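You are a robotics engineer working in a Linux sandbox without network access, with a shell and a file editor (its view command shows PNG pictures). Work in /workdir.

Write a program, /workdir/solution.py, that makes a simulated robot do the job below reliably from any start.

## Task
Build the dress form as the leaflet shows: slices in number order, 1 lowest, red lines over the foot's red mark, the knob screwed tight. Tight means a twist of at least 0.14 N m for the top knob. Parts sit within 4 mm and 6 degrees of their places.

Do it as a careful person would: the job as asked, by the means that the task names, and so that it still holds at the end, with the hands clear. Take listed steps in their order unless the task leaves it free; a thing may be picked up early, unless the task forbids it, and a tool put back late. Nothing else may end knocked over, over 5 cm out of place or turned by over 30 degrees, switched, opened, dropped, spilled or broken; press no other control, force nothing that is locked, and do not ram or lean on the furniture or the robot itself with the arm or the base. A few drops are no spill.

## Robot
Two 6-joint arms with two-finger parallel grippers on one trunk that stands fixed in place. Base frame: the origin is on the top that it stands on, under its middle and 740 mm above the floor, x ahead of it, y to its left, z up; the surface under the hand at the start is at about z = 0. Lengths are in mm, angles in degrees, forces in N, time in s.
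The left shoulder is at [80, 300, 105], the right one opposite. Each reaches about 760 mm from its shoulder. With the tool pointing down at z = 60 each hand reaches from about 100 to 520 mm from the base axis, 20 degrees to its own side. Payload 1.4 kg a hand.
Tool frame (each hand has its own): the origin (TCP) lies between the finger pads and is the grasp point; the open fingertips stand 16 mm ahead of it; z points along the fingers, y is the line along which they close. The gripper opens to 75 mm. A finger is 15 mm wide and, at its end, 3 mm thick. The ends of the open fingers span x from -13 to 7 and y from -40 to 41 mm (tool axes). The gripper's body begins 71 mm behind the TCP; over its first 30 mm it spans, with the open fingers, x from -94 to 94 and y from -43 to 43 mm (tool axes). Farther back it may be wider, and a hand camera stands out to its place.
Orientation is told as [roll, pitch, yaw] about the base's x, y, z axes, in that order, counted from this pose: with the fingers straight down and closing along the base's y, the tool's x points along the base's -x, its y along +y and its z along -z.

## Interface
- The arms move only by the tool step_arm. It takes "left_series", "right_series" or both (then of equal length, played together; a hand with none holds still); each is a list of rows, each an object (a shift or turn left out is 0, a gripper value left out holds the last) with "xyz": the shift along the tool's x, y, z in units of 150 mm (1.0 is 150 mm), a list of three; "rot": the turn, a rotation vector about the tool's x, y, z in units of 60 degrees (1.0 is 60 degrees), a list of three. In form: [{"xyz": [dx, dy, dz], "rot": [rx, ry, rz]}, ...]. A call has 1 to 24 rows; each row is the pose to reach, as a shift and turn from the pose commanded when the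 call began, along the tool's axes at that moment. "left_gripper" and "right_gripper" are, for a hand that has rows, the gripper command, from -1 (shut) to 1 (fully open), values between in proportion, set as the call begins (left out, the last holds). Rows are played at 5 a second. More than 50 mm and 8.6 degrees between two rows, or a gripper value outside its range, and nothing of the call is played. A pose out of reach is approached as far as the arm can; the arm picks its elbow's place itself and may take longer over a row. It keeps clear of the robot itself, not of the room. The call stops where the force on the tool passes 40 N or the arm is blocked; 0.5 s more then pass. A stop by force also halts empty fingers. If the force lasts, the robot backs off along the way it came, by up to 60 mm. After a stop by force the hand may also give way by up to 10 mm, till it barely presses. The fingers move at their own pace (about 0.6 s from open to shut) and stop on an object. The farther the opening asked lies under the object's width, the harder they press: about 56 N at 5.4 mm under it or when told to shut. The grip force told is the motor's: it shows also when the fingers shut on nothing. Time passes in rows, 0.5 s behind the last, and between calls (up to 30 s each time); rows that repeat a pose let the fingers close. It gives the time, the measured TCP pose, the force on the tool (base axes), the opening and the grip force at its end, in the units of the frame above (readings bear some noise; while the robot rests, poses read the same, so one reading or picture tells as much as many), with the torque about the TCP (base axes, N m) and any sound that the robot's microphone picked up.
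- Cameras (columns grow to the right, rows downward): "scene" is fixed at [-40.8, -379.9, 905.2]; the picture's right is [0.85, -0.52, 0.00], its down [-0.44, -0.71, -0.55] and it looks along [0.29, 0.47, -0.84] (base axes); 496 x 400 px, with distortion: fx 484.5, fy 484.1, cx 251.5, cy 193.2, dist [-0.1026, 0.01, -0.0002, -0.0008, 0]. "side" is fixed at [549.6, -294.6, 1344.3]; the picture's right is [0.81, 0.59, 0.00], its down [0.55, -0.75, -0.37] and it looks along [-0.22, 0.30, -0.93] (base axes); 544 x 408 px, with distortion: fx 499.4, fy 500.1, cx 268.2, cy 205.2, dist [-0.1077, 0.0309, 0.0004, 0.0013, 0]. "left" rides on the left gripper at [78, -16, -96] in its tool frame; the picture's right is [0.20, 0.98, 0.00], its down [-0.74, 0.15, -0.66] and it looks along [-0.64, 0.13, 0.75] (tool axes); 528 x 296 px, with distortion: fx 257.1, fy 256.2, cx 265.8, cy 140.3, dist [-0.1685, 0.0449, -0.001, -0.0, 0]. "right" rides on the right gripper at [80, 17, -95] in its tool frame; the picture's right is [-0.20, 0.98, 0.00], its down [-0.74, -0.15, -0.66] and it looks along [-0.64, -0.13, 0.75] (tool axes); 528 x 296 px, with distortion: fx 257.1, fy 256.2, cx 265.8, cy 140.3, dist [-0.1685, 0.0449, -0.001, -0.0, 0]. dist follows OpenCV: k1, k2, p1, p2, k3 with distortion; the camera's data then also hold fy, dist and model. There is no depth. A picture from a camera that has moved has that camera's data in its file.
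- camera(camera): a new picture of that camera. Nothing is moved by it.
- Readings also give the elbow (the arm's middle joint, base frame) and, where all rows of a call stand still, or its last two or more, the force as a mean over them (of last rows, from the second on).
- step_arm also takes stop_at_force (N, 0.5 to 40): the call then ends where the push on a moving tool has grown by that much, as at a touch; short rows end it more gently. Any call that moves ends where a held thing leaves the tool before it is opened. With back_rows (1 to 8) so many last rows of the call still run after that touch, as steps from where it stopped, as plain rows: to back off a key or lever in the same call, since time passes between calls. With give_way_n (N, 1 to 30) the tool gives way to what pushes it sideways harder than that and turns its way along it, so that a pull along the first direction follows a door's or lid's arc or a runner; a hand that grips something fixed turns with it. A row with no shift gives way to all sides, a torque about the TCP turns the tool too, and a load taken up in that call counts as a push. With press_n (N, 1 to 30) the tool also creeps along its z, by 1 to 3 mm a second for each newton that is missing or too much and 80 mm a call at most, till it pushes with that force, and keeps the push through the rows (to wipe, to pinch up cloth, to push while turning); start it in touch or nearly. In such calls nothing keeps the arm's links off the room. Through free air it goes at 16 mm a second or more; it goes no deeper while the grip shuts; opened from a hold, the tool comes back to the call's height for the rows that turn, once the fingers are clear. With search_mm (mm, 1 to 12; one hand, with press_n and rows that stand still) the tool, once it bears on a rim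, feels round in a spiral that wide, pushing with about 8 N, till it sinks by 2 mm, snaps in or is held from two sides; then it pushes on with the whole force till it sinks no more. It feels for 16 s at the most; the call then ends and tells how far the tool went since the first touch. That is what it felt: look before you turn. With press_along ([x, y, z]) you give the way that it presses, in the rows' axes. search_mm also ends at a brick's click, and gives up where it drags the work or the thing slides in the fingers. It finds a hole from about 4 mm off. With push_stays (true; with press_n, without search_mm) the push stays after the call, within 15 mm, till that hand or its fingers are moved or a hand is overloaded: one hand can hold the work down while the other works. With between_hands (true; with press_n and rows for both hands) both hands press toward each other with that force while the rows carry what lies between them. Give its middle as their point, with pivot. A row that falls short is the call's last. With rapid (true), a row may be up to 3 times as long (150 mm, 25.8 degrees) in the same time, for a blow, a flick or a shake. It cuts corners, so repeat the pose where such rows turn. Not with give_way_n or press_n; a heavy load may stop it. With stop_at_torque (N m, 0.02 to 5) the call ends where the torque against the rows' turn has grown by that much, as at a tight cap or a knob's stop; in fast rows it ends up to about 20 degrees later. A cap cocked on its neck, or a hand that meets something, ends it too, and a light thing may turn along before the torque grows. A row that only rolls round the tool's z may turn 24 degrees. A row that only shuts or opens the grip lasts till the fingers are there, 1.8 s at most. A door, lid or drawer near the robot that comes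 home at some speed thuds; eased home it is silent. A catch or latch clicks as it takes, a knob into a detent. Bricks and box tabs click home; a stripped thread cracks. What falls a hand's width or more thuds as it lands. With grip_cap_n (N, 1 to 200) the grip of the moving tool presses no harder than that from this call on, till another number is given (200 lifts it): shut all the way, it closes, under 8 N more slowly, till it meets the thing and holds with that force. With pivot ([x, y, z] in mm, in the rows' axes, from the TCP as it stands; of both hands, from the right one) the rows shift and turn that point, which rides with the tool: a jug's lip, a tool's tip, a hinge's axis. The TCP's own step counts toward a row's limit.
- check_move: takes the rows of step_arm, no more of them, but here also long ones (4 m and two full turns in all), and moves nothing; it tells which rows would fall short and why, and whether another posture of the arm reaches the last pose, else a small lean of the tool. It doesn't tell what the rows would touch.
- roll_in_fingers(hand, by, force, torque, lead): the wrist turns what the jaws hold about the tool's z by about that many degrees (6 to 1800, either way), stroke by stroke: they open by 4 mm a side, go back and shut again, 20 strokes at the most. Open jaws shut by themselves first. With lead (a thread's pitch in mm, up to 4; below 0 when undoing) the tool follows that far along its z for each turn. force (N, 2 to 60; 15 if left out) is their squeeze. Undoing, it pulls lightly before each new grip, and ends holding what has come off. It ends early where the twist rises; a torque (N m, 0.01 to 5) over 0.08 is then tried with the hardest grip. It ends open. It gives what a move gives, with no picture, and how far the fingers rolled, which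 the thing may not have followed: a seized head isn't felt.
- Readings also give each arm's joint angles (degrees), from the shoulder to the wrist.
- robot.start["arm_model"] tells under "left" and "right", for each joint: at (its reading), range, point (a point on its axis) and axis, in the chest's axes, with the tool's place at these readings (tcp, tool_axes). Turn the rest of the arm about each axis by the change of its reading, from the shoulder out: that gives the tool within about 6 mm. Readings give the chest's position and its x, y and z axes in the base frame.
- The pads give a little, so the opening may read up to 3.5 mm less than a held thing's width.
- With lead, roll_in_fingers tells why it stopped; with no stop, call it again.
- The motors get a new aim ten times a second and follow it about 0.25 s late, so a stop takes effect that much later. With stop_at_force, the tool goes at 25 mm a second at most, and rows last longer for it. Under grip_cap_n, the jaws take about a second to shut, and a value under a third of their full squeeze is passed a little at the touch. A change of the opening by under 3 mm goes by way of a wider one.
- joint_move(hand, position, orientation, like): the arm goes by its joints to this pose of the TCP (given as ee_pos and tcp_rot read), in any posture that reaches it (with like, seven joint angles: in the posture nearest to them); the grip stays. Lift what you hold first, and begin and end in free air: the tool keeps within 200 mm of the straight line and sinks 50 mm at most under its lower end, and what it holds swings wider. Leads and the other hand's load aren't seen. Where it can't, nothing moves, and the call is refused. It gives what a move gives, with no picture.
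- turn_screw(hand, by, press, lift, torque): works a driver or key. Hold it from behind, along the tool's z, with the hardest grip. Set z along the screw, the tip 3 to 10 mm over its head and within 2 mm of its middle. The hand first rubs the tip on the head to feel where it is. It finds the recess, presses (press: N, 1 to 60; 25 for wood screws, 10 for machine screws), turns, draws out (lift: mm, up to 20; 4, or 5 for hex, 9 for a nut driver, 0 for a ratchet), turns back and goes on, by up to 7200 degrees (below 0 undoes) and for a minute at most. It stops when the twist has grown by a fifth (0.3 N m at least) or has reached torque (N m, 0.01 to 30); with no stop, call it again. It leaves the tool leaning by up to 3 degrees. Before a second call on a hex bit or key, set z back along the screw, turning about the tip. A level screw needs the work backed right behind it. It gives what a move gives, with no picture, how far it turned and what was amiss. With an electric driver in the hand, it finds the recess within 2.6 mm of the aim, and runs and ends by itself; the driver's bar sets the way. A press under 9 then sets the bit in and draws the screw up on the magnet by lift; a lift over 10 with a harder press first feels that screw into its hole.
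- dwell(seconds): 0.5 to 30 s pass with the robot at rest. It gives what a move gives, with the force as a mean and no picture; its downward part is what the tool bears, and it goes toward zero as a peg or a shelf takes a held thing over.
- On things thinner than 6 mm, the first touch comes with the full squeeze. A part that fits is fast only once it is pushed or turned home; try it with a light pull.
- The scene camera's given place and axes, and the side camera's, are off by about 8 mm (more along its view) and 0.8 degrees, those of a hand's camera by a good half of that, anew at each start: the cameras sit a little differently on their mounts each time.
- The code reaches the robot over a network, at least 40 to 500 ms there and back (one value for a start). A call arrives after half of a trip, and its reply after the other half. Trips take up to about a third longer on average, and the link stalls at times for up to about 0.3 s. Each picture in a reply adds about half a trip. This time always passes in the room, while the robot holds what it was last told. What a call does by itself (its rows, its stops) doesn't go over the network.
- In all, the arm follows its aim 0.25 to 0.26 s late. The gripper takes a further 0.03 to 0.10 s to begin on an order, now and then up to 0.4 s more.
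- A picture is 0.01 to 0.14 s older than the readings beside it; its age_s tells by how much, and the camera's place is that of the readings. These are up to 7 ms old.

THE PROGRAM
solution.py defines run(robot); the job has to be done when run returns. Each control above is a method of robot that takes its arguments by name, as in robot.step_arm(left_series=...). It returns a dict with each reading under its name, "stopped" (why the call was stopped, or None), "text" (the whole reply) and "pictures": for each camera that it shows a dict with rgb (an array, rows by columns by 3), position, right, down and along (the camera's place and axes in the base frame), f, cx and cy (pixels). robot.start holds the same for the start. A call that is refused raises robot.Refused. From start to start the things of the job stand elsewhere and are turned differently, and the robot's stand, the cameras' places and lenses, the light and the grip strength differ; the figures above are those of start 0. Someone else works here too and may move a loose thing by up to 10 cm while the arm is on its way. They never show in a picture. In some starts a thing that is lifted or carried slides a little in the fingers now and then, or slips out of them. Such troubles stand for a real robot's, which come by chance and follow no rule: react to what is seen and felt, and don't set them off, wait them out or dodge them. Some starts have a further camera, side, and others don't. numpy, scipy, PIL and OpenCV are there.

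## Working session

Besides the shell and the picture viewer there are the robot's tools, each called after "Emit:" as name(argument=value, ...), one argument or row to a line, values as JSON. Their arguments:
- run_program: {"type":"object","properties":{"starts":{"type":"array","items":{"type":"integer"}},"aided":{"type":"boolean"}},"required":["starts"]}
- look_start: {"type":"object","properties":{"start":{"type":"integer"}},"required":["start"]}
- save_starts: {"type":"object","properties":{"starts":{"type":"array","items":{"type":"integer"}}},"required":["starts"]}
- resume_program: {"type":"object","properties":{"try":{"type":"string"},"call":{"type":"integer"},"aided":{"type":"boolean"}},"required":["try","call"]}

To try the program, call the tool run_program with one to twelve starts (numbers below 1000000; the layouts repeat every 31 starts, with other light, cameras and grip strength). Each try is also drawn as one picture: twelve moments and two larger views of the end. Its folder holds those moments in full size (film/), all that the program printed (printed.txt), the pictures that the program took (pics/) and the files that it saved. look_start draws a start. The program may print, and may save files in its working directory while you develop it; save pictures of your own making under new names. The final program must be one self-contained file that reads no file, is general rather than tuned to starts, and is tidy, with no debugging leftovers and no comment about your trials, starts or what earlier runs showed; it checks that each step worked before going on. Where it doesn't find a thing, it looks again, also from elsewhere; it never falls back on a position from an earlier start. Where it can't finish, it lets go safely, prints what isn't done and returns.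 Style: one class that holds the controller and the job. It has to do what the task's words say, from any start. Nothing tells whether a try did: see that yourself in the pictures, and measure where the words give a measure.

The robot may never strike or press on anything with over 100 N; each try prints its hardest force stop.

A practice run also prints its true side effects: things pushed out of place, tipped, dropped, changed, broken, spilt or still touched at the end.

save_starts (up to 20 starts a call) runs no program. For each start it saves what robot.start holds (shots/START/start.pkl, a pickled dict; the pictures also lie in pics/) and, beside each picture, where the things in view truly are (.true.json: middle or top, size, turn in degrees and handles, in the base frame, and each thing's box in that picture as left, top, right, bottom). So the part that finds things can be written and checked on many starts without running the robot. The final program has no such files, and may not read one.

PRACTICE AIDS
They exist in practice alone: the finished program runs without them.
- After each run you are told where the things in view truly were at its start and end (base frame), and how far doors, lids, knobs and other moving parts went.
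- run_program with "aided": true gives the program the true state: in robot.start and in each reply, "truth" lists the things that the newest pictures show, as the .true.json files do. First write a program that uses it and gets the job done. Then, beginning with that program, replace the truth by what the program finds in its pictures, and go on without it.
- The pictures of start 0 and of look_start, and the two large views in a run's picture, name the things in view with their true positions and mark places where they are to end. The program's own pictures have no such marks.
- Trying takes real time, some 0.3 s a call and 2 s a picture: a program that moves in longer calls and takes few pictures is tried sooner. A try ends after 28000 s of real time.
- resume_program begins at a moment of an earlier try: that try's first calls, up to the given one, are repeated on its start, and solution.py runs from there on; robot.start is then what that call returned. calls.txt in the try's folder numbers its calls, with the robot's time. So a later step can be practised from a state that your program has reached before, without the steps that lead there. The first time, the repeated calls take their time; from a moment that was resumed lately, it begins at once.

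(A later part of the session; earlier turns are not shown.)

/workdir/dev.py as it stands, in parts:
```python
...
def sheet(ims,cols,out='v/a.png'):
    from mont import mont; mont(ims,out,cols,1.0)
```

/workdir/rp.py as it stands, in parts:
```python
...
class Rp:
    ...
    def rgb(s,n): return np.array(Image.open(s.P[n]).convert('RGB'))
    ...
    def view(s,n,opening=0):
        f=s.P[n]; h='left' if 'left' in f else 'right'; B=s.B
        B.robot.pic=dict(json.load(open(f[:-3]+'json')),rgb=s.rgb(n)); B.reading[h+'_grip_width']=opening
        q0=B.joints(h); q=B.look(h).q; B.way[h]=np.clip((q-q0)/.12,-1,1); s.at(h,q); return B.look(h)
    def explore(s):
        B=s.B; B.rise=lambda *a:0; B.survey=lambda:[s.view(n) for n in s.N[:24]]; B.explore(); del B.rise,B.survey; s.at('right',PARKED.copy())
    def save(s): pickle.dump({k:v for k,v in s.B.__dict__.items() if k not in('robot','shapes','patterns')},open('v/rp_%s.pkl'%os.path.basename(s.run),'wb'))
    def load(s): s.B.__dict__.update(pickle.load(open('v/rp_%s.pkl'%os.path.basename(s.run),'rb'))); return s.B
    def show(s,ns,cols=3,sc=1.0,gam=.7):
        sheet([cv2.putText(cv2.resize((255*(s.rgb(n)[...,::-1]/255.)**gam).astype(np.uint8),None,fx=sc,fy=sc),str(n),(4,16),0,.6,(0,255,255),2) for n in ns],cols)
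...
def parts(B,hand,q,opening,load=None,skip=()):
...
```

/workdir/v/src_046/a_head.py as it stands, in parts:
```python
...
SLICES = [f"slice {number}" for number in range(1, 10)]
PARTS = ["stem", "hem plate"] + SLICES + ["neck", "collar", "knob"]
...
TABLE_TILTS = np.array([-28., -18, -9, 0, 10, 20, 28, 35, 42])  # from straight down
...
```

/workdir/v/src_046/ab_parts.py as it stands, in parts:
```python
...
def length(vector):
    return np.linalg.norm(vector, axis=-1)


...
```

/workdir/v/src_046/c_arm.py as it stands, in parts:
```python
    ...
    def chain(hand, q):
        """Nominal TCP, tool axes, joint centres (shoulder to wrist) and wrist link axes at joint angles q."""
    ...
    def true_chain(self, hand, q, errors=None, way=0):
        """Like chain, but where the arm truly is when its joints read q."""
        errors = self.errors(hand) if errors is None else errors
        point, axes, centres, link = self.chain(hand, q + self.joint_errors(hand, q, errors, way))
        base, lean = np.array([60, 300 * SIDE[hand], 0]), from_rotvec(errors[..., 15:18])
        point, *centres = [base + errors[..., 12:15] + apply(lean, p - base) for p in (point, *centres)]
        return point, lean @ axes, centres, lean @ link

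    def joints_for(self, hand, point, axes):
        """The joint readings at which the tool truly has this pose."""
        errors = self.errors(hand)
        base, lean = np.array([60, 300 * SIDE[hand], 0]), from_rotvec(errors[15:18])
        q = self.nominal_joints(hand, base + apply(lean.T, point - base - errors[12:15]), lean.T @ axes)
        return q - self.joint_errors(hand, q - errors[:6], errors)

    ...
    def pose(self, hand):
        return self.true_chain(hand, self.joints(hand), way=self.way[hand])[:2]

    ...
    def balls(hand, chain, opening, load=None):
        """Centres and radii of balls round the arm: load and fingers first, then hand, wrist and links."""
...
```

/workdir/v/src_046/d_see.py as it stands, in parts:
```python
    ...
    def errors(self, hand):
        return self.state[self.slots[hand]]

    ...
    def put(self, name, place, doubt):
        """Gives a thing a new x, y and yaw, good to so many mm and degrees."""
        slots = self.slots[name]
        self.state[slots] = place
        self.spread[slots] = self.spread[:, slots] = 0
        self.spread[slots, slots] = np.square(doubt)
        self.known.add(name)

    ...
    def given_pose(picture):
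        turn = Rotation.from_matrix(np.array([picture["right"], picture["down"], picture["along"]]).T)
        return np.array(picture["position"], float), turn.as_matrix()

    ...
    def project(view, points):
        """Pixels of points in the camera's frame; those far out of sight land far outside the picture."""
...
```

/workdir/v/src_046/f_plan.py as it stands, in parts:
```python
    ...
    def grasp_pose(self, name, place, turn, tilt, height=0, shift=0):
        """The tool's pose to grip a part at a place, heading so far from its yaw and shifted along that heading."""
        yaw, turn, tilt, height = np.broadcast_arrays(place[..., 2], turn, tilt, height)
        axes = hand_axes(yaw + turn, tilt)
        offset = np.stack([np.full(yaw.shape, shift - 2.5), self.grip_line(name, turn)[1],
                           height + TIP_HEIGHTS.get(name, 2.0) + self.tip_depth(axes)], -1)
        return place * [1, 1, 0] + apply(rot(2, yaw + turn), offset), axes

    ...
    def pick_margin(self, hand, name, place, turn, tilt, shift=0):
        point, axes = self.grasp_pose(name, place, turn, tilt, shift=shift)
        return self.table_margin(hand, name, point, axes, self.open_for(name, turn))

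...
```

View /workdir/runs/048_start132/film.png

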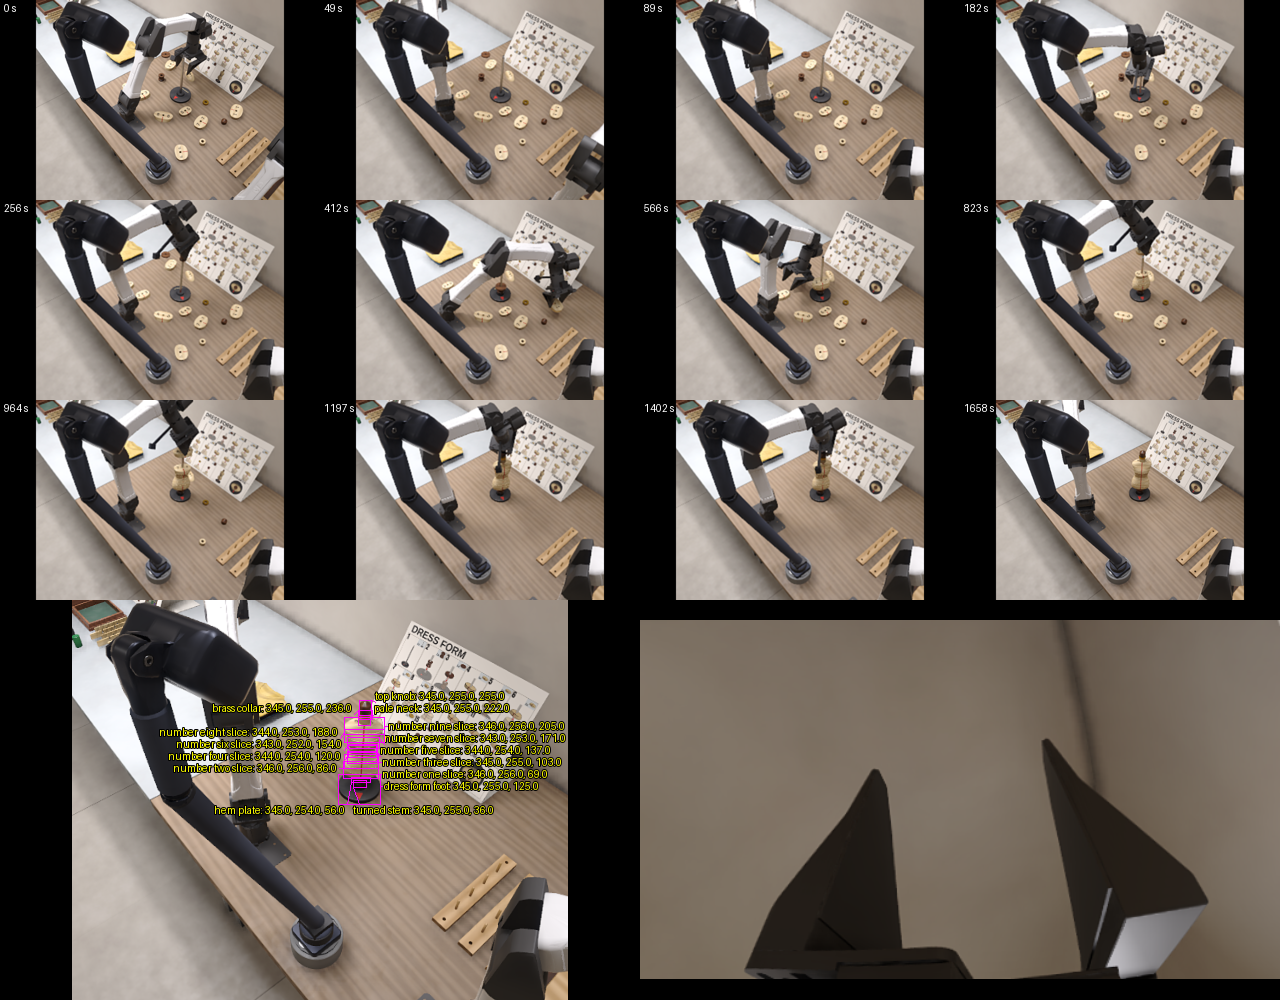

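Emit:
save_starts(
  starts=[128,132,134],
)

```text
shots/128: start.pkl, pics/000_scene.true.json, pics/000_right.true.json, pics/000_left.true.json, pics/000_side.true.json
shots/132: start.pkl, pics/000_scene.true.json, pics/000_right.true.json, pics/000_left.true.json, pics/000_side.true.json
shots/134: start.pkl, pics/000_scene.true.json, pics/000_right.true.json, pics/000_left.true.json, pics/000_side.true.json
```

```bash
cd /workdir; sed -n '255,280p;305,324p' runs/048_start132/calls.txt | tr '\n' ';'; echo; sed -n '240,257p;432,446p' runs/048_start134/calls.txt | tr '\n' ';'; echo;  sed -n '425,442p' runs/048_start128/calls.txt | tr '\n' ';'; sed -n 22,68p src/a_head.py
```

```text
255 534.1 s camera;256 535.7 s step_arm;257 537.0 s step_arm;258 538.7 s step_arm;259 540.4 s step_arm;260 543.5 s step_arm;261 545.4 s step_arm;262 547.5 s step_arm;263 549.0 s step_arm;264 549.4 s camera;265 555.7 s step_arm;266 556.1 s camera;267 558.4 s step_arm;268 558.7 s camera;269 561.7 s step_arm;270 566.2 s step_arm;271 567.3 s joint_move;272 567.7 s camera;273 569.8 s step_arm;274 570.2 s camera;275 573.1 s step_arm;276 577.3 s step_arm;277 578.5 s joint_move;278 578.8 s camera;279 580.9 s step_arm;280 581.3 s camera;305 630.6 s step_arm;306 632.3 s step_arm;307 635.4 s step_arm;308 637.3 s step_arm;309 639.2 s step_arm;310 640.5 s step_arm;311 640.9 s camera;312 646.0 s step_arm;313 646.5 s camera;314 648.5 s step_arm;315 648.9 s camera;316 651.1 s step_arm;317 653.8 s step_arm;318 655.9 s step_arm;319 656.2 s camera;320 659.6 s step_arm;321 660.8 s joint_move;322 661.2 s camera;323 663.3 s step_arm;324 664.9 s step_arm;
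240 507.4 s camera;241 509.1 s step_arm;242 510.4 s step_arm;243 511.7 s step_arm;244 513.4 s step_arm;245 515.1 s step_arm;246 518.2 s step_arm;247 520.1 s step_arm;248 522.2 s step_arm;249 523.6 s step_arm;250 524.0 s camera;251 533.3 s step_arm;252 533.6 s camera;253 535.6 s step_arm;254 543.3 s step_arm;255 544.4 s joint_move;256 544.9 s camera;257 547.0 s step_arm;432 928.6 s step_arm;433 930.8 s step_arm;434 931.2 s camera;435 933.3 s step_arm;436 933.7 s camera;437 936.0 s step_arm;438 937.3 s step_arm;439 940.3 s step_arm;440 942.5 s step_arm;441 942.9 s camera;442 947.5 s step_arm;443 953.9 s step_arm;444 955.0 s joint_move;445 955.5 s camera;446 957.3 s step_arm;
425 711.2 s step_arm;426 711.3 s camera;427 712.9 s step_arm;428 713.1 s camera;429 715.0 s step_arm;430 716.1 s step_arm;431 721.0 s step_arm;432 722.9 s step_arm;433 723.0 s camera;434 727.9 s step_arm;435 728.1 s camera;436 729.0 s step_arm;437 731.6 s step_arm;438 737.1 s step_arm;439 738.0 s step_arm;440 738.8 s joint_move;441 746.5 s step_arm;442 747.6 s step_arm;SIDE = {"left": 1, "right": -1}
JOINT_LOW = np.array([-148., -88, 2, -88, 2, -118])
JOINT_HIGH = np.array([173., 118, 175, 88, 178, 118])
JOINT_LEVERS = np.array([7, 8, 6, 4, 3.5, 2.2])  # rough mm of motion a degree
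MOST_ASTRAY = 56.0  # a tool farther than this from its command counts as blocked
FINGERS_DOWN = np.diag([-1., 1, -1])
WRIST_TO_TCP = np.array([44, 0, 166.3])
FULL_OPEN = 75.0
GENTLE_GRIP, FIRM_GRIP, FULL_GRIP = 20, 45, 200  # caps on the grip force in N

# Joint angles that keep an arm out of the way, and those from which its camera overlooks the table.
PARKED = np.array([-60., -5, 70, 60, 90, 0])
SURVEY = np.array([
    [45, -10, 85, 76, 60, 100], [25, 5, 69, 76, 45, 95], [0, -12, 93, 76, 45, 105], [-25, 5, 73, 76, 40, 100],
    [-50, -10, 88, 76, 45, 95], [-75, 10, 68, 76, 40, 100], [-60, -5, 83, 76, 135, -105],
    [-40, 10, 65, 76, 135, -100], [-15, -10, 88, 76, 135, -100], [10, 5, 69, 76, 140, -95],
    [35, -5, 83, 76, 135, -105], [55, 10, 66, 76, 135, -100]], float)

# Spread of an arm's unknown errors, in the order of the filter's state.
ARM_ERRORS = np.concatenate([
    [0.8, 0.8, 0.8, 3.5, 3.5, 3.5],         # joint offsets
    [4.0, 4.0, 4.0, 0.5, 0.5, 0.5],         # camera mount: shift, turn
    [5.0, 5.0, 5.0, 0.7, 1.0, 0.01],        # arm base: shift, turn
    [0.01, 0.1, 0.1, 1.0, 1.0, 1.0],        # sag per N m of gravity load
    [0.12, 0.05, 0.05, 0.05, 0.05, 0.1],    # play, to the side of the last motion
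    [0.01, 0.05, 0.05, 0.15, 0.15, 0.15],   # play, to the side of the gravity load
    [0.06, 0.05, 0.05, 0.1, 0.1, 0.1],      # what is left over, which holds only near one posture
])

# A finger's sections along the tool's z: z, x of the near and the far side, inner and outer y of the near side.
FINGER = np.array([(-60, 8.5, -52, 1.4, 24), (-55.1, 8.6, -45.5, 2, 24), (-13.7, 8.7, -25.8, 0.2, 6.7),
                   (14.1, 7.6, -5.3, -0.1, 2.3)])

# The hand as balls in the tool frame: x, y, z, radius. The fingers' y counts from the pad outward.
FINGER_BALLS = np.array([[4.5, 1, 13.5, 3], [-2.5, 1, 13.5, 3], [4.5, 0.5, 5, 4], [-7, 0.5, 5, 4], [3, 0.5, -5, 6],
                         [-13, 0.5, -5, 6], [0, 1.5, -18, 9], [-19, 1.5, -18, 9], [-3, 5, -36, 13], [-25, 5, -36, 13],
                         [-5, 10, -56, 16], [-32, 10, -56, 16], [-58, 10, -64, 14]])
BODY_BALLS = np.array([[x, y, -78, 19] for x in (-7, -36, -65) for y in (-30, 0, 30)]
                      + [[-84, 0, -92, 19]] + [[-44, 0, z, 35] for z in (-110, -140, -170, -200)], float)
CAMERA_BALLS = np.array([[5, -6, -121, 11], [25, -9, -120, 11], [45, -12, -119, 11], [65, -15, -117, 11],
                         [91, -18, -110, 20]], float)

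# The arms' bases with their plates, and the camera pole, as upright cylinders: x, y, radius, height.
BASE_POSTS = [(60, y + shift, radius, height) for y in (300, -300)
              for shift, radius, height in ((0, 67, 118), (-68, 55, 48), (68, 55, 48))]
ROBOT_POSTS = BASE_POSTS + [(0, 0, 52, 50), (0, 0, 44, 68), (0, 0, 32, 125), (-3, 0, 26, 1000)]
```

```bash
cd /workdir; cat > t66.py <<'E'
from rp import *
R=Rp('048_start132'); R.explore(); R.save(); B=R.B
print(B.errors('left')[:18])
print({n:B.state[B.slots[n]].round() for n in B.known})
for n in [266,268,272,274,278,280,313,315,319,322]+[k for k in R.N if 280<k<300]:
    v=R.view(n,60); p,a=B.pose(v.hand); print(n,v.hand,'q',v.q.round(),'true',p.round(),'read',B.chain(v.hand,v.q)[0].round(),'dir',a[:,2].round(2),parts(B,v.hand,v.q,65,skip=['slice 3','slice 4','slice 2']))
R.show([266,268,272,274,278,280,313,315,319],3,1.0)
E
python3 t66.py
```

```text
[ 0.56  0.2   0.17  0.99  1.76 -1.32  3.4  -0.66 -1.13 -0.04 -0.04 -1.12  3.75 -2.33 -1.74 -0.09 -0.97 -0.  ]
{'slice 4': array([171., 464., 175.]), 'slice 1': array([462.,  -4., 204.]), 'hem plate': array([494., 543.,  -0.]), 'slice 8': array([184., 195., 307.]), 'collar': array([399., 131.,   0.]), 'slice 9': array([475., 319.,  67.]), 'slice 7': array([291.,  61.,  15.]), 'slice 2': array([451., 448.,  24.]), 'foot': array([338., 247., 274.]), 'slice 6': array([115.,   5.,  57.]), 'knob': array([374.,  -6.,  -1.]), 'stem': array([340., 397.,  -0.]), 'neck': array([221., -17.,   1.]), 'slice 3': array([191., 364., 351.]), 'slice 5': array([280., 151., 355.])}
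266 left q [-10.   9. 113.  80.  95. -15.] true [221. 355.  81.] read [224. 355.  79.] dir [-0.41  0.05 -0.91] table 65 post 47(b37,[338. 247.   7. 250.]) room 62(b0) self 27(b30) out 233 slack 419
268 left q [-11.   7. 118.  75.  92. -17.] true [218. 352.  65.] read [221. 352.  64.] dir [-0.36 -0.01 -0.93] table 47 post 50(b37,[338. 247.   7. 250.]) room 56(b0) self 22(b30) out 224 slack 417
272 left q [-10.   9. 114.  80.  94. -16.] true [217. 354.  81.] read [220. 352.  79.] dir [-0.41  0.04 -0.91] table 63 post 47(b37,[338. 247.   7. 250.]) room 60(b0) self 25(b30) out 230 slack 418
274 left q [-11.   7. 118.  75.  92. -18.] true [216. 351.  65.] read [219. 350.  64.] dir [-0.36 -0.01 -0.93] table 46 post 50(b37,[338. 247.   7. 250.]) room 55(b0) self 21(b30) out 221 slack 417
278 left q [-28. -31. 137.  68.  81. -50.] true [171. 369.  74.] read [176. 370.  77.] dir [ 0.15 -0.08 -0.99] table 57 post 16(b23,[ 60. 300.  67. 118.]) room 24(b13) self 39(b30) out 104 slack 403
280 left q [-26. -28. 143.  59.  81. -48.] true [182. 367.  44.] read [187. 368.  47.] dir [ 0.15 -0.08 -0.99] table 27 post 15(b30,[ 60. 300.  67. 118.]) room 22(b17) self 35(b30) out 112 slack 405
313 left q [-57. -18. 129.  59.  84. -29.] true [160. 458.  77.] read [164. 463.  80.] dir [ 0.16  0.07 -0.98] table 59 post 38(b30,[ 60. 300.  67. 118.]) room 21(b13) self 28(b30) out 162 slack 385
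315 left q [-56. -15. 135.  51.  84. -28.] true [163. 458.  44.] read [168. 463.  48.] dir [ 0.16  0.07 -0.98] table 27 post 15(b30,[ 60. 300.  67. 118.]) room 10(b15) self 27(b30) out 165 slack 385
319 left q [-55. -16. 128.  58.  85. -28.] true [168. 462.  74.] read [173. 466.  77.] dir [ 0.15  0.07 -0.99] table 57 post 40(b30,[ 60. 300.  67. 118.]) room 25(b13) self 31(b30) out 171 slack 387
322 left q [-57. -10. 123.  67.  80. -94.] true [169. 490.  76.] read [172. 496.  79.] dir [ 0.13 -0.11 -0.99] table 58 post 73(b13,[ 60. 368.  55.  48.]) room 40(b0) self 103(b24) out 182 slack 392
284 left q [-24. -29. 135.  66.  82. -45.] true [186. 365.  78.] read [192. 365.  80.] dir [ 0.15 -0.07 -0.99] table 61 post 29(b23,[ 60. 300.  67. 118.]) room 36(b13) self 34(b30) out 116 slack 405
286 left q [-28. -21. 131.  61.  95.  23.] true [210. 375.  77.] read [216. 377.  79.] dir [ 0.07  0.15 -0.99] table 58 post 41(b30,[ 60. 300.  67. 118.]) room 32(b0) self 31(b30) out 149 slack 394
291 left q [-24. -23. 133.  62.  96.  27.] true [203. 364.  76.] read [209. 365.  78.] dir [ 0.06  0.17 -0.98] table 57 post 38(b30,[ 60. 300.  67. 118.]) room 34(b0) self 30(b30) out 137 slack 396
293 left q [ -7. -47. 146.  59. 113.  48.] true [192. 351.  69.] read [197. 350.  72.] dir [ 0.29  0.44 -0.85] table 52 post 15(b10,[ 60. 300.  67. 118.]) room 27(b0) self 47(b33) out 66 slack 400
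295 left q [-14. -44. 152.  48. 110.  41.] true [201. 366.  43.] read [207. 367.  46.] dir [ 0.28  0.44 -0.85] table 26 post 15(b30,[ 60. 300.  67. 118.]) room 23(b3) self 56(b30) out 79 slack 398
```

View /workdir/v/a.png

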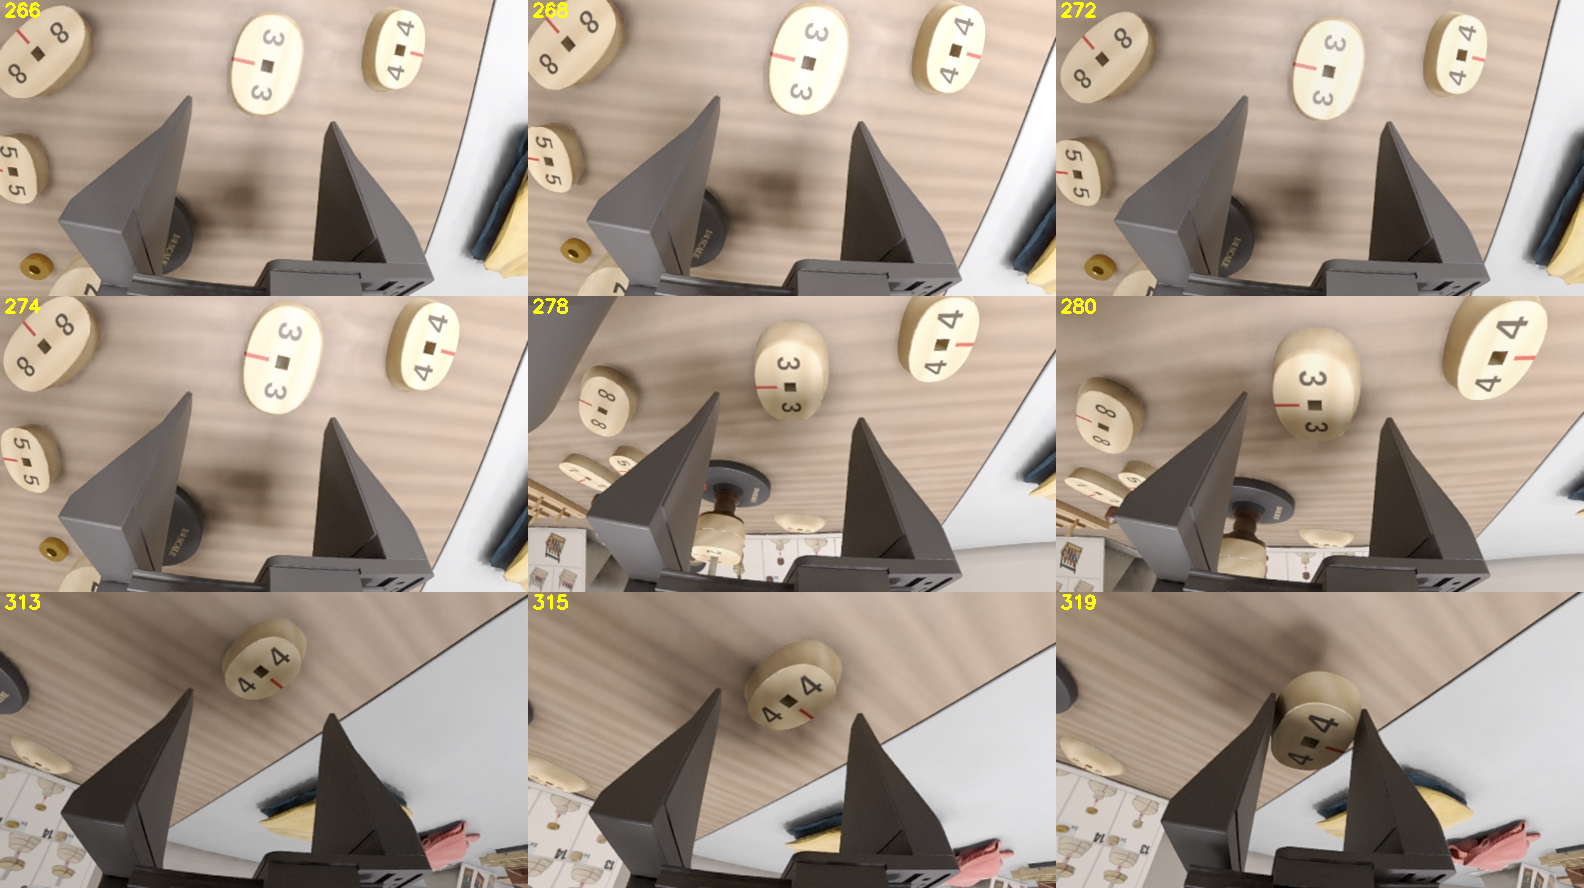

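```bash
cd /workdir; cat > t67.py <<'E'
from rp import *
R=Rp('048_start132'); B=R.load(); h='left'
B.put('foot',[342,256,-43],[1,1,1]); B.stacked=PARTS[:4]
for n,back in [(266,60),(268,28),(272,60),(274,28)]:
    v=R.view(n,70)
    for turn in (0,):
        p,a=B.grasp_pose('slice 3',B.state[B.slots['slice 3']],turn,-28.); q=B.joints_for(h,p-back*a[:,2],a)
        print(n,'cmd',q.round(1),'dq',(v.q-q).round(1),'| cmd',parts(B,h,q,70,skip=['slice 3']))
        print('     act',parts(B,h,v.q,70,skip=['slice 3']))
    c,r=B.balls(h,B.true_chain(h,v.q),70); print('   camera ball',c[-13 if 0 else 30].round(),'centres',[x.round() for x in B.true_chain(h,v.q)[2]])
p,a=B.grasp_pose('slice 3',B.state[B.slots['slice 3']],0,-28.); q=B.joints_for(h,p,a); print(parts(B,h,q,70,skip=['slice 3']), B.pick_margin(h,'slice 3',B.state[B.slots['slice 3']],0,TABLE_TILTS))
E
python3 t67.py; ls runs/048_start132/film
```

```text
266 cmd [ -9.7  12.4 114.7  78.8  97.2 -15.1] dq [ 0.1 -3.1 -1.2  1.  -2.  -0.1] | cmd table 54 post 11(b37,[332. 265.  31.  95.]) room 52(b0) self 25(b30) out 236 slack 420
     act table 64 post 17(b25,[332. 265.  31.  95.]) room 62(b0) self 27(b30) out 233 slack 419
   camera ball [181. 345. 219.] centres [array([ 82., 301., 104.]), array([121., 308., 364.]), array([357., 345., 283.]), array([328., 341., 215.])]
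268 cmd [-10.8  12.4 121.9  71.5  97.7 -16.1] dq [-0.7 -5.  -4.3  3.3 -5.9 -1.2] | cmd table 26 post 19(b37,[332. 265.  31.  95.]) room 33(b0) self 17(b30) out 222 slack 421
     act table 47 post 14(b25,[332. 265.  31.  95.]) room 55(b0) self 22(b30) out 224 slack 417
   camera ball [170. 349. 201.] centres [array([ 82., 302., 104.]), array([112., 309., 366.]), array([343., 353., 275.]), array([318., 348., 205.])]
272 cmd [ -9.7  12.4 114.7  78.8  97.2 -15.1] dq [ 0.  -3.7 -0.4  1.  -2.8 -0.6] | cmd table 54 post 11(b37,[332. 265.  31.  95.]) room 52(b0) self 25(b30) out 236 slack 420
     act table 63 post 18(b25,[332. 265.  31.  95.]) room 59(b0) self 25(b30) out 230 slack 418
   camera ball [178. 345. 219.] centres [array([ 82., 301., 104.]), array([119., 308., 365.]), array([354., 345., 282.]), array([325., 340., 214.])]
274 cmd [-10.8  12.4 121.9  71.5  97.7 -16.1] dq [-0.5 -5.6 -3.7  3.2 -6.1 -1.9] | cmd table 26 post 19(b37,[332. 265.  31.  95.]) room 33(b0) self 17(b30) out 222 slack 421
     act table 46 post 16(b25,[332. 265.  31.  95.]) room 54(b0) self 21(b30) out 221 slack 417
   camera ball [168. 350. 201.] centres [array([ 82., 302., 104.]), array([110., 308., 366.]), array([341., 351., 275.]), array([315., 346., 205.])]
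table 1 post 26(b45,[332. 265.  31.  95.]) room 21(b0) self 13(b30) out 209 slack 422 [ 11.29   5.91   4.   -10.48 -19.   -18.95 -17.42 -16.   -35.64]
00_0s.png
01_49s.png
02_89s.png
03_182s.png
04_256s.png
05_412s.png
06_566s.png
07_823s.png
08_964s.png
09_1197s.png
10_1402s.png
11_1658s.png
```

```bash
cd /workdir; python3 -c "
import cv2,glob
a=cv2.imread(glob.glob('runs/048_start132/film/06*')[0]); print(a.shape)
h,w=a.shape[:2]
cv2.imwrite('v/a.png',cv2.resize(a[0:int(h*.7),int(w*.25):int(w*.75)],None,fx=4,fy=4,interpolation=cv2.INTER_CUBIC))"
```

```text
(400, 640, 3)
```

View /workdir/v/a.png

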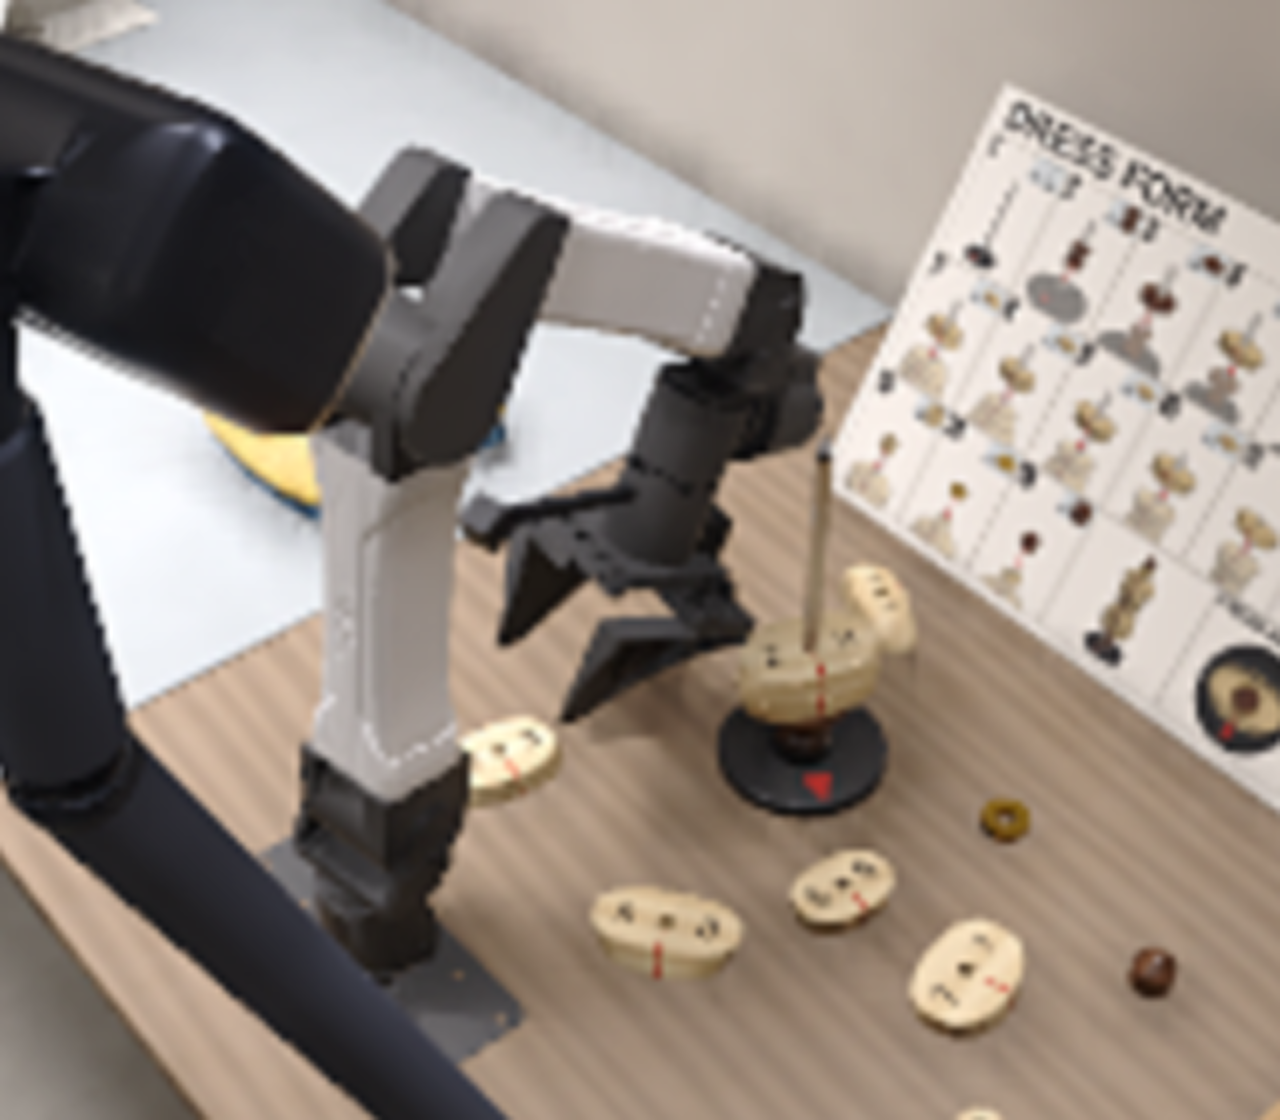

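```bash
cd /workdir; cat > t68.py <<'E'
from rp import *
R=Rp('048_start132'); B=R.load(); h='left'
S=pickle.load(open('shots/132/start.pkl','rb'))['pictures']['scene']; print(S['rgb'].shape)
im=cv2.imread(glob.glob('runs/048_start132/film/06*')[0]); sc=5
c0,turn=B.given_pose(S); V=SimpleNamespace(picture=S)
def pj(P): return B.project(V,(P-c0)@turn)
v=R.view(272,70); ch=B.true_chain(h,v.q); c,r=B.balls(h,ch,70)
big=cv2.resize(im,None,fx=sc,fy=sc,interpolation=cv2.INTER_CUBIC); big=(255*(big/255.)**.6).astype(np.uint8); raw=big.copy()
off=np.zeros(2)
tip=pj(np.array([[345,255,250.],[345,255,0]])); print(tip)
for P,rr in zip(c,r):
    d=length(P-c0); cv2.circle(big,tuple(((pj(P)+.5)*sc).astype(int)),int(sc*rr*S['f']/d),(0,255,0),1,cv2.LINE_AA)
for P in tip: cv2.circle(big,tuple(((P+.5)*sc).astype(int)),5,(0,0,255),-1)
box=(slice(50*sc,220*sc),slice(250*sc,400*sc))
sheet([raw[box],big[box]],2)
E
python3 t68.py; grep -n "def posts" -A22 src/e_find.py
```

```text
(400, 496, 3)
[[293.88 111.92]
 [287.61 191.37]]
345:    def posts(self, skip=()):
346-        """Upright cylinders round the arms' bases, the camera pole and the things: x, y, radius, height."""
347-        posts, in_hand = list(ROBOT_POSTS), {held.name for held in self.held.values() if held}
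348-        for name in sorted(self.known.union(self.stacked) - set(skip) - in_hand):
349-            stacked = name in self.stacked
350-            if stacked and "foot" in skip:
351-                continue
352-            shape, (point, axes) = self.shapes[name], self.place("foot" if stacked else name)
353-            top, width = shape.height + (self.seat(name) if stacked else 0), np.abs(shape.faces[..., 1]).max()
354-            if name == "foot":
355-                posts += [(*point[:2], shape.radius, 16), (*point[:2], 20, top), (*point[:2], 7, ROD_TOP)]
356-            else:
357-                posts += [(*(point + end * (shape.radius - width) * axes[:, 0])[:2], width + 1, top)
358-                          for end in ((-1, 0, 1) if name in SLICES else (0,))]
359-        return np.array(posts)
360-
361-    def seat(self, name=None):
362-        """The height at which a part, or else the next one, sits on the rod."""
363-        below = self.stacked if name is None else PARTS[:PARTS.index(name)]
364-        return sum(self.shapes[part].height for part in ["foot"] + below)
```

View /workdir/v/a.png

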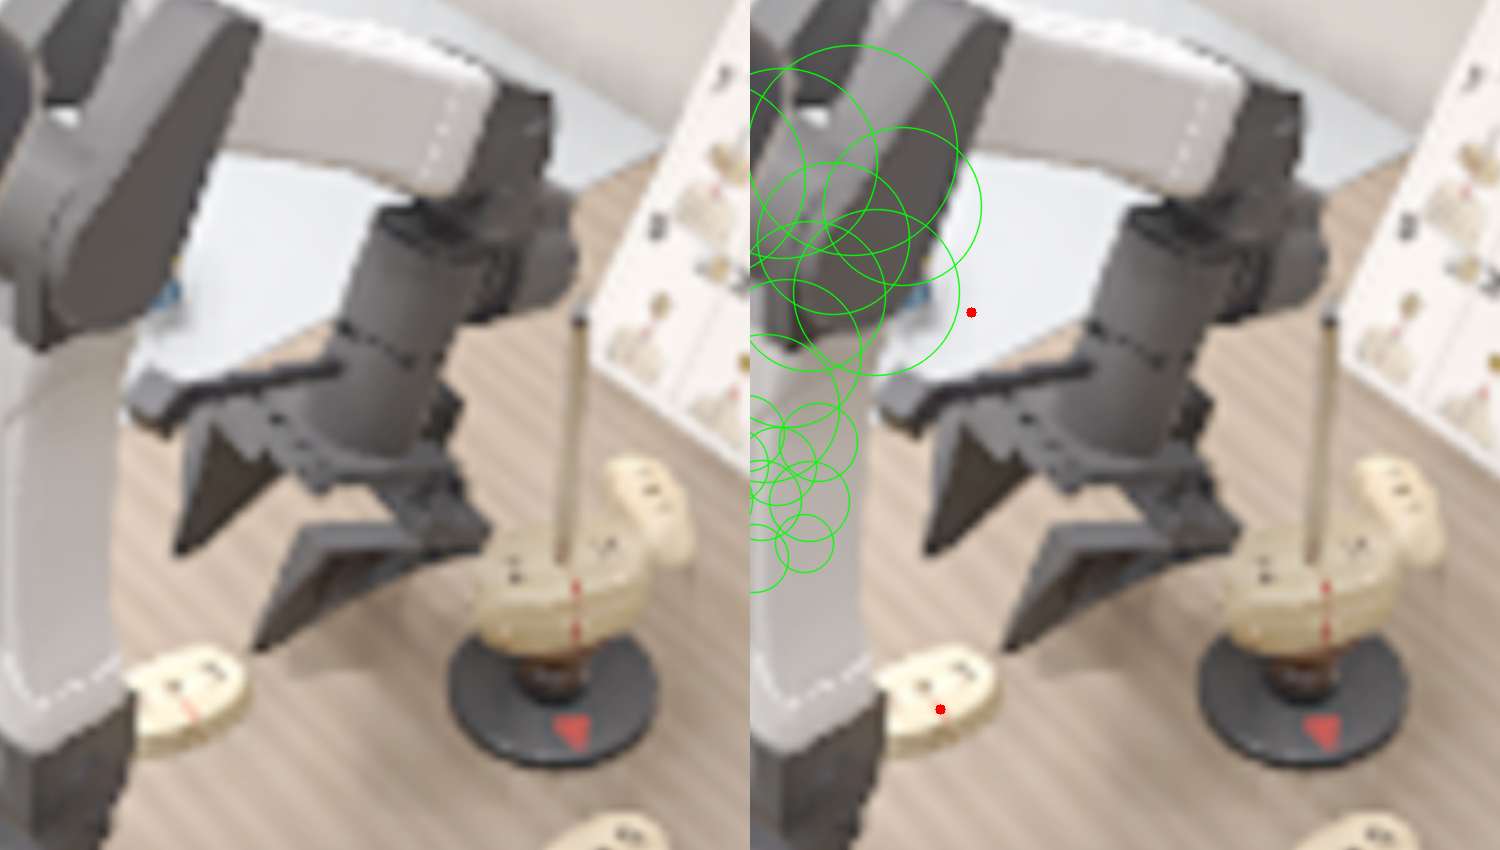

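```bash
cd /workdir; sed -i 's/^def pj(P): return B.project(V,(P-c0)@turn)/def pj(P): return B.project(V,(P-c0)@turn)+[71.5,1.5]/' t68.py; python3 t68.py
```

```text
(400, 496, 3)
[[365.38 113.42]
 [359.11 192.87]]
```

View /workdir/v/a.png

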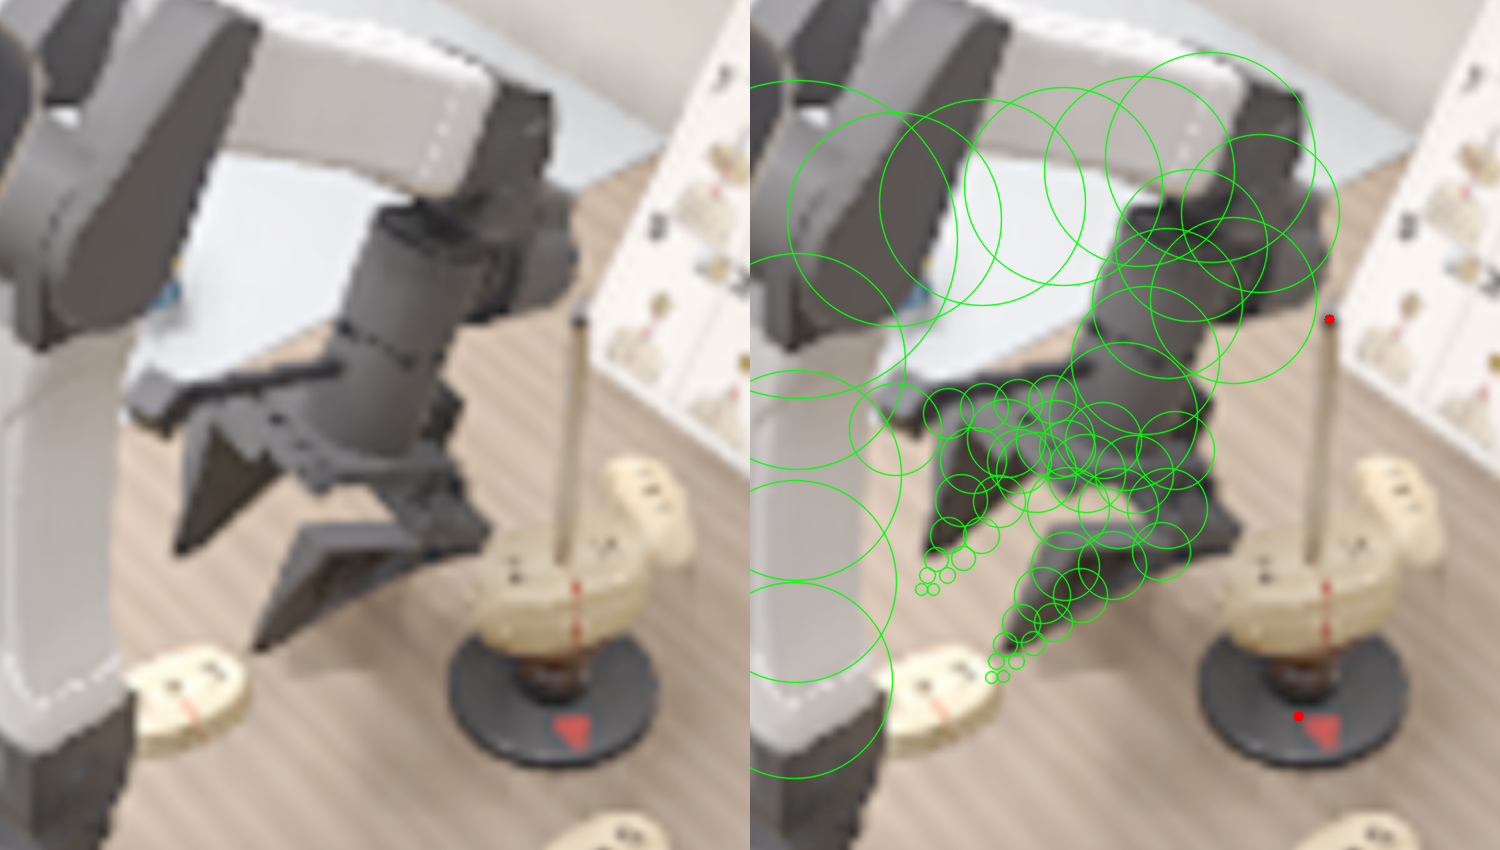

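```bash
cd /workdir; cat > t69.py <<'E'
from rp import *
ims=[]
for run,ns,foot,k in [('048_start134',[250,252,256,434,436,441,445],[316,358,-154],4),('048_start128',[421,423,426,428,433,435],[311,523,-152],8)]:
    R=Rp(run); R.explore(); R.save(); B=R.B; B.put('foot',foot,[1,1,1]); B.stacked=PARTS[:k]
    print(run,[n for n in R.N if ns[0]-12<n<ns[-1]+5 and (n<262 or n>410)])
    for n in ns:
        if n not in R.P: continue
        v=R.view(n,60); p,a=B.pose(v.hand); print(n,v.hand,'q',v.q.round(),'true',p.round(),'dir',a[:,2].round(2),'corner',(p+a@[-94,-43,-70]).round(),(p+a@[-94,43,-70]).round(),parts(B,v.hand,v.q,65,skip=SLICES[k-2:]))
        ims.append(cv2.putText(cv2.resize((255*(R.rgb(n)[...,::-1]/255.)**.7).astype(np.uint8),None,fx=.75,fy=.75),str(n),(4,16),0,.6,(0,255,255),2))
sheet(ims,4)
E
python3 t69.py; cat ks.py | head -70
```

```text
048_start134 [240, 250, 252, 256, 258, 412, 414, 416, 418, 420, 424, 426, 431, 434, 436, 441, 445, 447, 449]
250 left q [  2. -31. 106.  76. 103.  16.] true [240. 322. 217.] dir [ 0.47  0.2  -0.86] corner [298. 302. 325.] [264. 381. 324.] table 105 post 67(b7,[316. 358.   7. 250.]) room 61(b56) self 70(b30) out 102 slack 392
252 left q [ -66.  -35.  134.   86.   68. -114.] true [124. 394.  92.] dir [ 0.32 -0.26 -0.91] corner [139. 324. 194.] [195. 390. 195.] table 75 post 2(b21,[ 60. 300.  67. 118.]) room 32(b13) self 12(b24) out 73 slack 386
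256 left q [-18. -20. 134.  73.  95. -35.] true [148. 373.  72.] dir [-0.15  0.02 -0.99] corner [241. 311. 127.] [258. 395. 127.] table 55 post 5(b45,[316. 358.   7. 250.]) room 17(b14) self 7(b30) out 129 slack 388
434 left q [-21.  34.  74.  75. 126.  90.] true [417. 510.  62.] dir [-0.26  0.5  -0.82] corner [440. 564. 172.] [363. 526. 173.] table 44 post 34(b50,[316. 358.   7. 250.]) room 45(b30) self 139(b47) out 375 slack 372
436 left q [-24.  34.  80.  67. 126.  87.] true [410. 526.  36.] dir [-0.26  0.51 -0.82] corner [433. 579. 146.] [356. 541. 147.] table 19 post 32(b50,[316. 358.   7. 250.]) room 36(b30) self 139(b47) out 374 slack 373
441 left q [-26.  33.  73.  74. 126.  84.] true [403. 540.  72.] dir [-0.27  0.5  -0.82] corner [428. 593. 182.] [351. 556. 184.] table 54 post 50(b50,[316. 358.   7. 250.]) room 60(b56) self 139(b47) out 377 slack 369
445 left q [-29.  20.  77.  79.  82. -81.] true [368. 496. 128.] dir [ 0.12 -0.13 -0.98] corner [393. 408. 214.] [455. 468. 213.] table 110 post 72(b25,[316. 358.   7. 250.]) room 66(b56) self 139(b47) out 327 slack 364
048_start128 [411, 413, 422, 426, 428, 433, 435]
426 right q [ 76.  38.  65.  62.  74. -44.] true [162. 154.  77.] dir [-0.19  0.29 -0.94] corner [163. 232. 175.] [ 91. 184. 175.] table 60 post 59(b1,[ 60. 232.  55.  48.]) room 62(b56) self 139(b47) out 414 slack 388
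428 right q [ 77.  40.  68.  56.  74. -42.] true [155. 163.  48.] dir [-0.19  0.29 -0.94] corner [157. 240. 146.] [ 85. 193. 146.] table 30 post 40(b5,[ 60. 232.  55.  48.]) room 50(b5) self 139(b47) out 421 slack 385
433 right q [ 78.  41.  58.  65.  75. -41.] true [148. 170.  82.] dir [-0.18  0.29 -0.94] corner [149. 247. 180.] [ 76. 201. 180.] table 65 post 41(b1,[ 60. 232.  55.  48.]) room 52(b1) self 139(b47) out 426 slack 387
435 right q [ 82.  33.  71.  68. 108.  72.] true [141. 126.  82.] dir [ 0.34  0.06 -0.94] corner [211.  95. 180.] [196. 179. 181.] table 65 post 41(b50,[  -3.    0.   26. 1000.]) room 57(b14) self 139(b47) out 386 slack 382
"kinematic stress test: real maps, random arm errors, parts moved at random"
from dev import *
import types,traceback
SN=sorted(glob.glob('runs/02[28]_*/snap_set_foot*')+glob.glob('runs/03[457]_*/snap_set_foot*'))
SN=list({int(f.split('start')[1].split('/')[0])%31:f for f in SN}.items())
_s=open('v/cur.py').read().replace('for _ in range(60):','for _ in range(3):'); exec(compile(_s,'v/cur.py','exec'))
class Kin(DressFormBuilder):
    def setup(s,seed,pmove):
        s.g=np.random.default_rng(seed); s.lay,f=SN[seed%len(SN)]; d=pickle.load(open(f,'rb'))
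        prior=s.spread.copy(); s.__dict__.update({k:v for k,v in d['vars'].items() if k!='snags'}); s.reading.update(d['reading'])
        e=s.g.multivariate_normal(np.zeros(84),prior[:84,:84])*0.85
        for h in SIDE: k=s.slots[h]; s.state[k[:18]]=e[k[:18]]; s.state[k[18:]]=0; s.at(h,s.aim[h])
        s.spread[:84,:84]=np.eye(84)*.01
        s.T={n:s.state[s.slots[n]].copy() for n in THINGS}; s.tomove={n for n in THINGS if s.g.random()<pmove}; s.ev=[]; s.rows=0; s.w=0
    def at(s,h,q):
        p,a=s.chain(h,q)[:2]; s.reading[h+'_ee_pos']=list(p); s.reading[h+'_tcp_rot']=list(Rotation.from_matrix(a@FINGERS_DOWN).as_euler('xyz',degrees=True)); s.reading[h+'_joint angles']=list(np.insert(q,2,0)); s.aim[h]=q.copy()
    def guard(s,h,q):
        c,r=s.balls(h,s.chain(h,q),s.opening(h)); P=np.array(ROBOT_POSTS)
        tp=np.hypot(np.maximum(post_gaps(c,P),0),np.maximum(c[...,None,2]-P[:,3],0))-r[:,None]; tp[...,-9:,:6]=np.inf
        return np.minimum(tp.min((-1,-2)),((length(c[...,:-9,None,:]-c[...,None,-5:,:])-r[-5:]).min(-1)-r[:-9]).min(-1)-5)
    def play(s,h,path,opening=None,**k):
        path=np.atleast_2d(path); s.rows+=len(path)
        if opening is not None: s.reading[h+'_grip_width']=opening if opening>0 else s.w
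        bad=[(s.guard(h,path)<-5.9,'guard'),(np.minimum(path-JOINT_LOW,JOINT_HIGH-path).min(-1)<-2,'limit'),(s.slack(h,path)<-4,'astray')]
        for b,why in bad:
            if b.any():
                k=np.argmax(b); s.ev.append(why+':'+sys._getframe(2).f_code.co_name+'/'+sys._getframe(3).f_code.co_name)
                if k: s.at(h,path[k-1])
                s.snags[h].append(s.aim[h]); return False
        s.at(h,path[-1]); return True
    def route(s,h,goal,o,l,ample,growth):
        r=DressFormBuilder.route(s,h,goal,o,l,ample,growth)
        if r is None: s.ev.append('noroute%d'%ample); s.keep('route',(h,goal,o,l))
        return r
    def keep(s,tag,arg=None): pickle.dump(({k:v for k,v in s.__dict__.items() if k not in('robot','shapes','patterns','explore')},arg),open('v/ks/%d_%s_%s.pkl'%(s.seed,s.cur,tag),'wb'))
    def look(s,h): return SimpleNamespace(hand=h)
    def survey(s,scatter=0): s.ev.append('survey'); return [0]
    def shift(s,n):
        s.tomove.discard(n); sh=s.shapes[n]
        for _ in range(200):
            p=s.T[n][:2]+s.g.uniform(40,100)*rot(2,s.g.uniform(0,360))[:2,0]; c=((p-ROOM_CORNER[:2])//8).astype(int)
            G=post_gaps(p,s.posts([n])); k=len(ROBOT_POSTS)
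            if n!='foot' and _<120:
                if -10<G[:k].min()<20 and G[k:].min()>sh.radius+4 and p[0]>70 and length(np.abs(p)-[60,300])>100 and length(p)>52+sh.radius: s.T[n][:2]=p; s.ev.append('near%.0f'%G[:k].min()); return True
            elif G.min()>sh.radius+4 and s.table[c[0],c[1]]>sh.radius-8 and p[0]>100: s.T[n][:2]=p; return True
    def confirm(s,v,n):
        if n in s.tomove and s.shift(n): s.known.discard(n); raise Trouble('moved')
    def search(s,n,rescues=0):
        s.known.discard(n); next(s.looks_for(n)); spot=s.T[n]*[1,1,0]
        if n!='foot' and not (list(s.views_of(spot,250,range(-20,31,10),4)) or list(s.views_of(spot,350,range(-40,61,10),4))): s.ev.append('noview')
        s.put(n,s.T[n],.5); return True
    def observe_form(s,v):
        if 'foot' in s.tomove and s.shift('foot'): s.fm=1
        if getattr(s,'fm',0):
            if length(s.place('foot')[0][:2]-s.T['foot'][:2])>5: return set()
            s.fm=0
        return set(THINGS+['rod'])
    def measure_load(s,v,spins=()): return 0
    def pull(s,n,h,turn,tilt,shift):
        s.w=s.grip_line(n,turn)[0]-2; s.ev.append('pull')
        try: DressFormBuilder.pull(s,n,h,turn,tilt,shift)
        finally: s.w=0
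        s.T[n]=s.state[s.slots[n]].copy()
    def pick(s,h,n,turn,tilt):
        s.w=s.grip_line(n,turn)[0]-2; m=s.pick_margin(h,n,s.state[s.slots[n]],turn,tilt)
        if m<0: s.ev.append('pick%.0f'%m); s.keep('pick')
        try: DressFormBuilder.pick(s,h,n,turn,tilt)
        finally: s.w=0
        s.np+=1
    def move_foot(s,*a):
```

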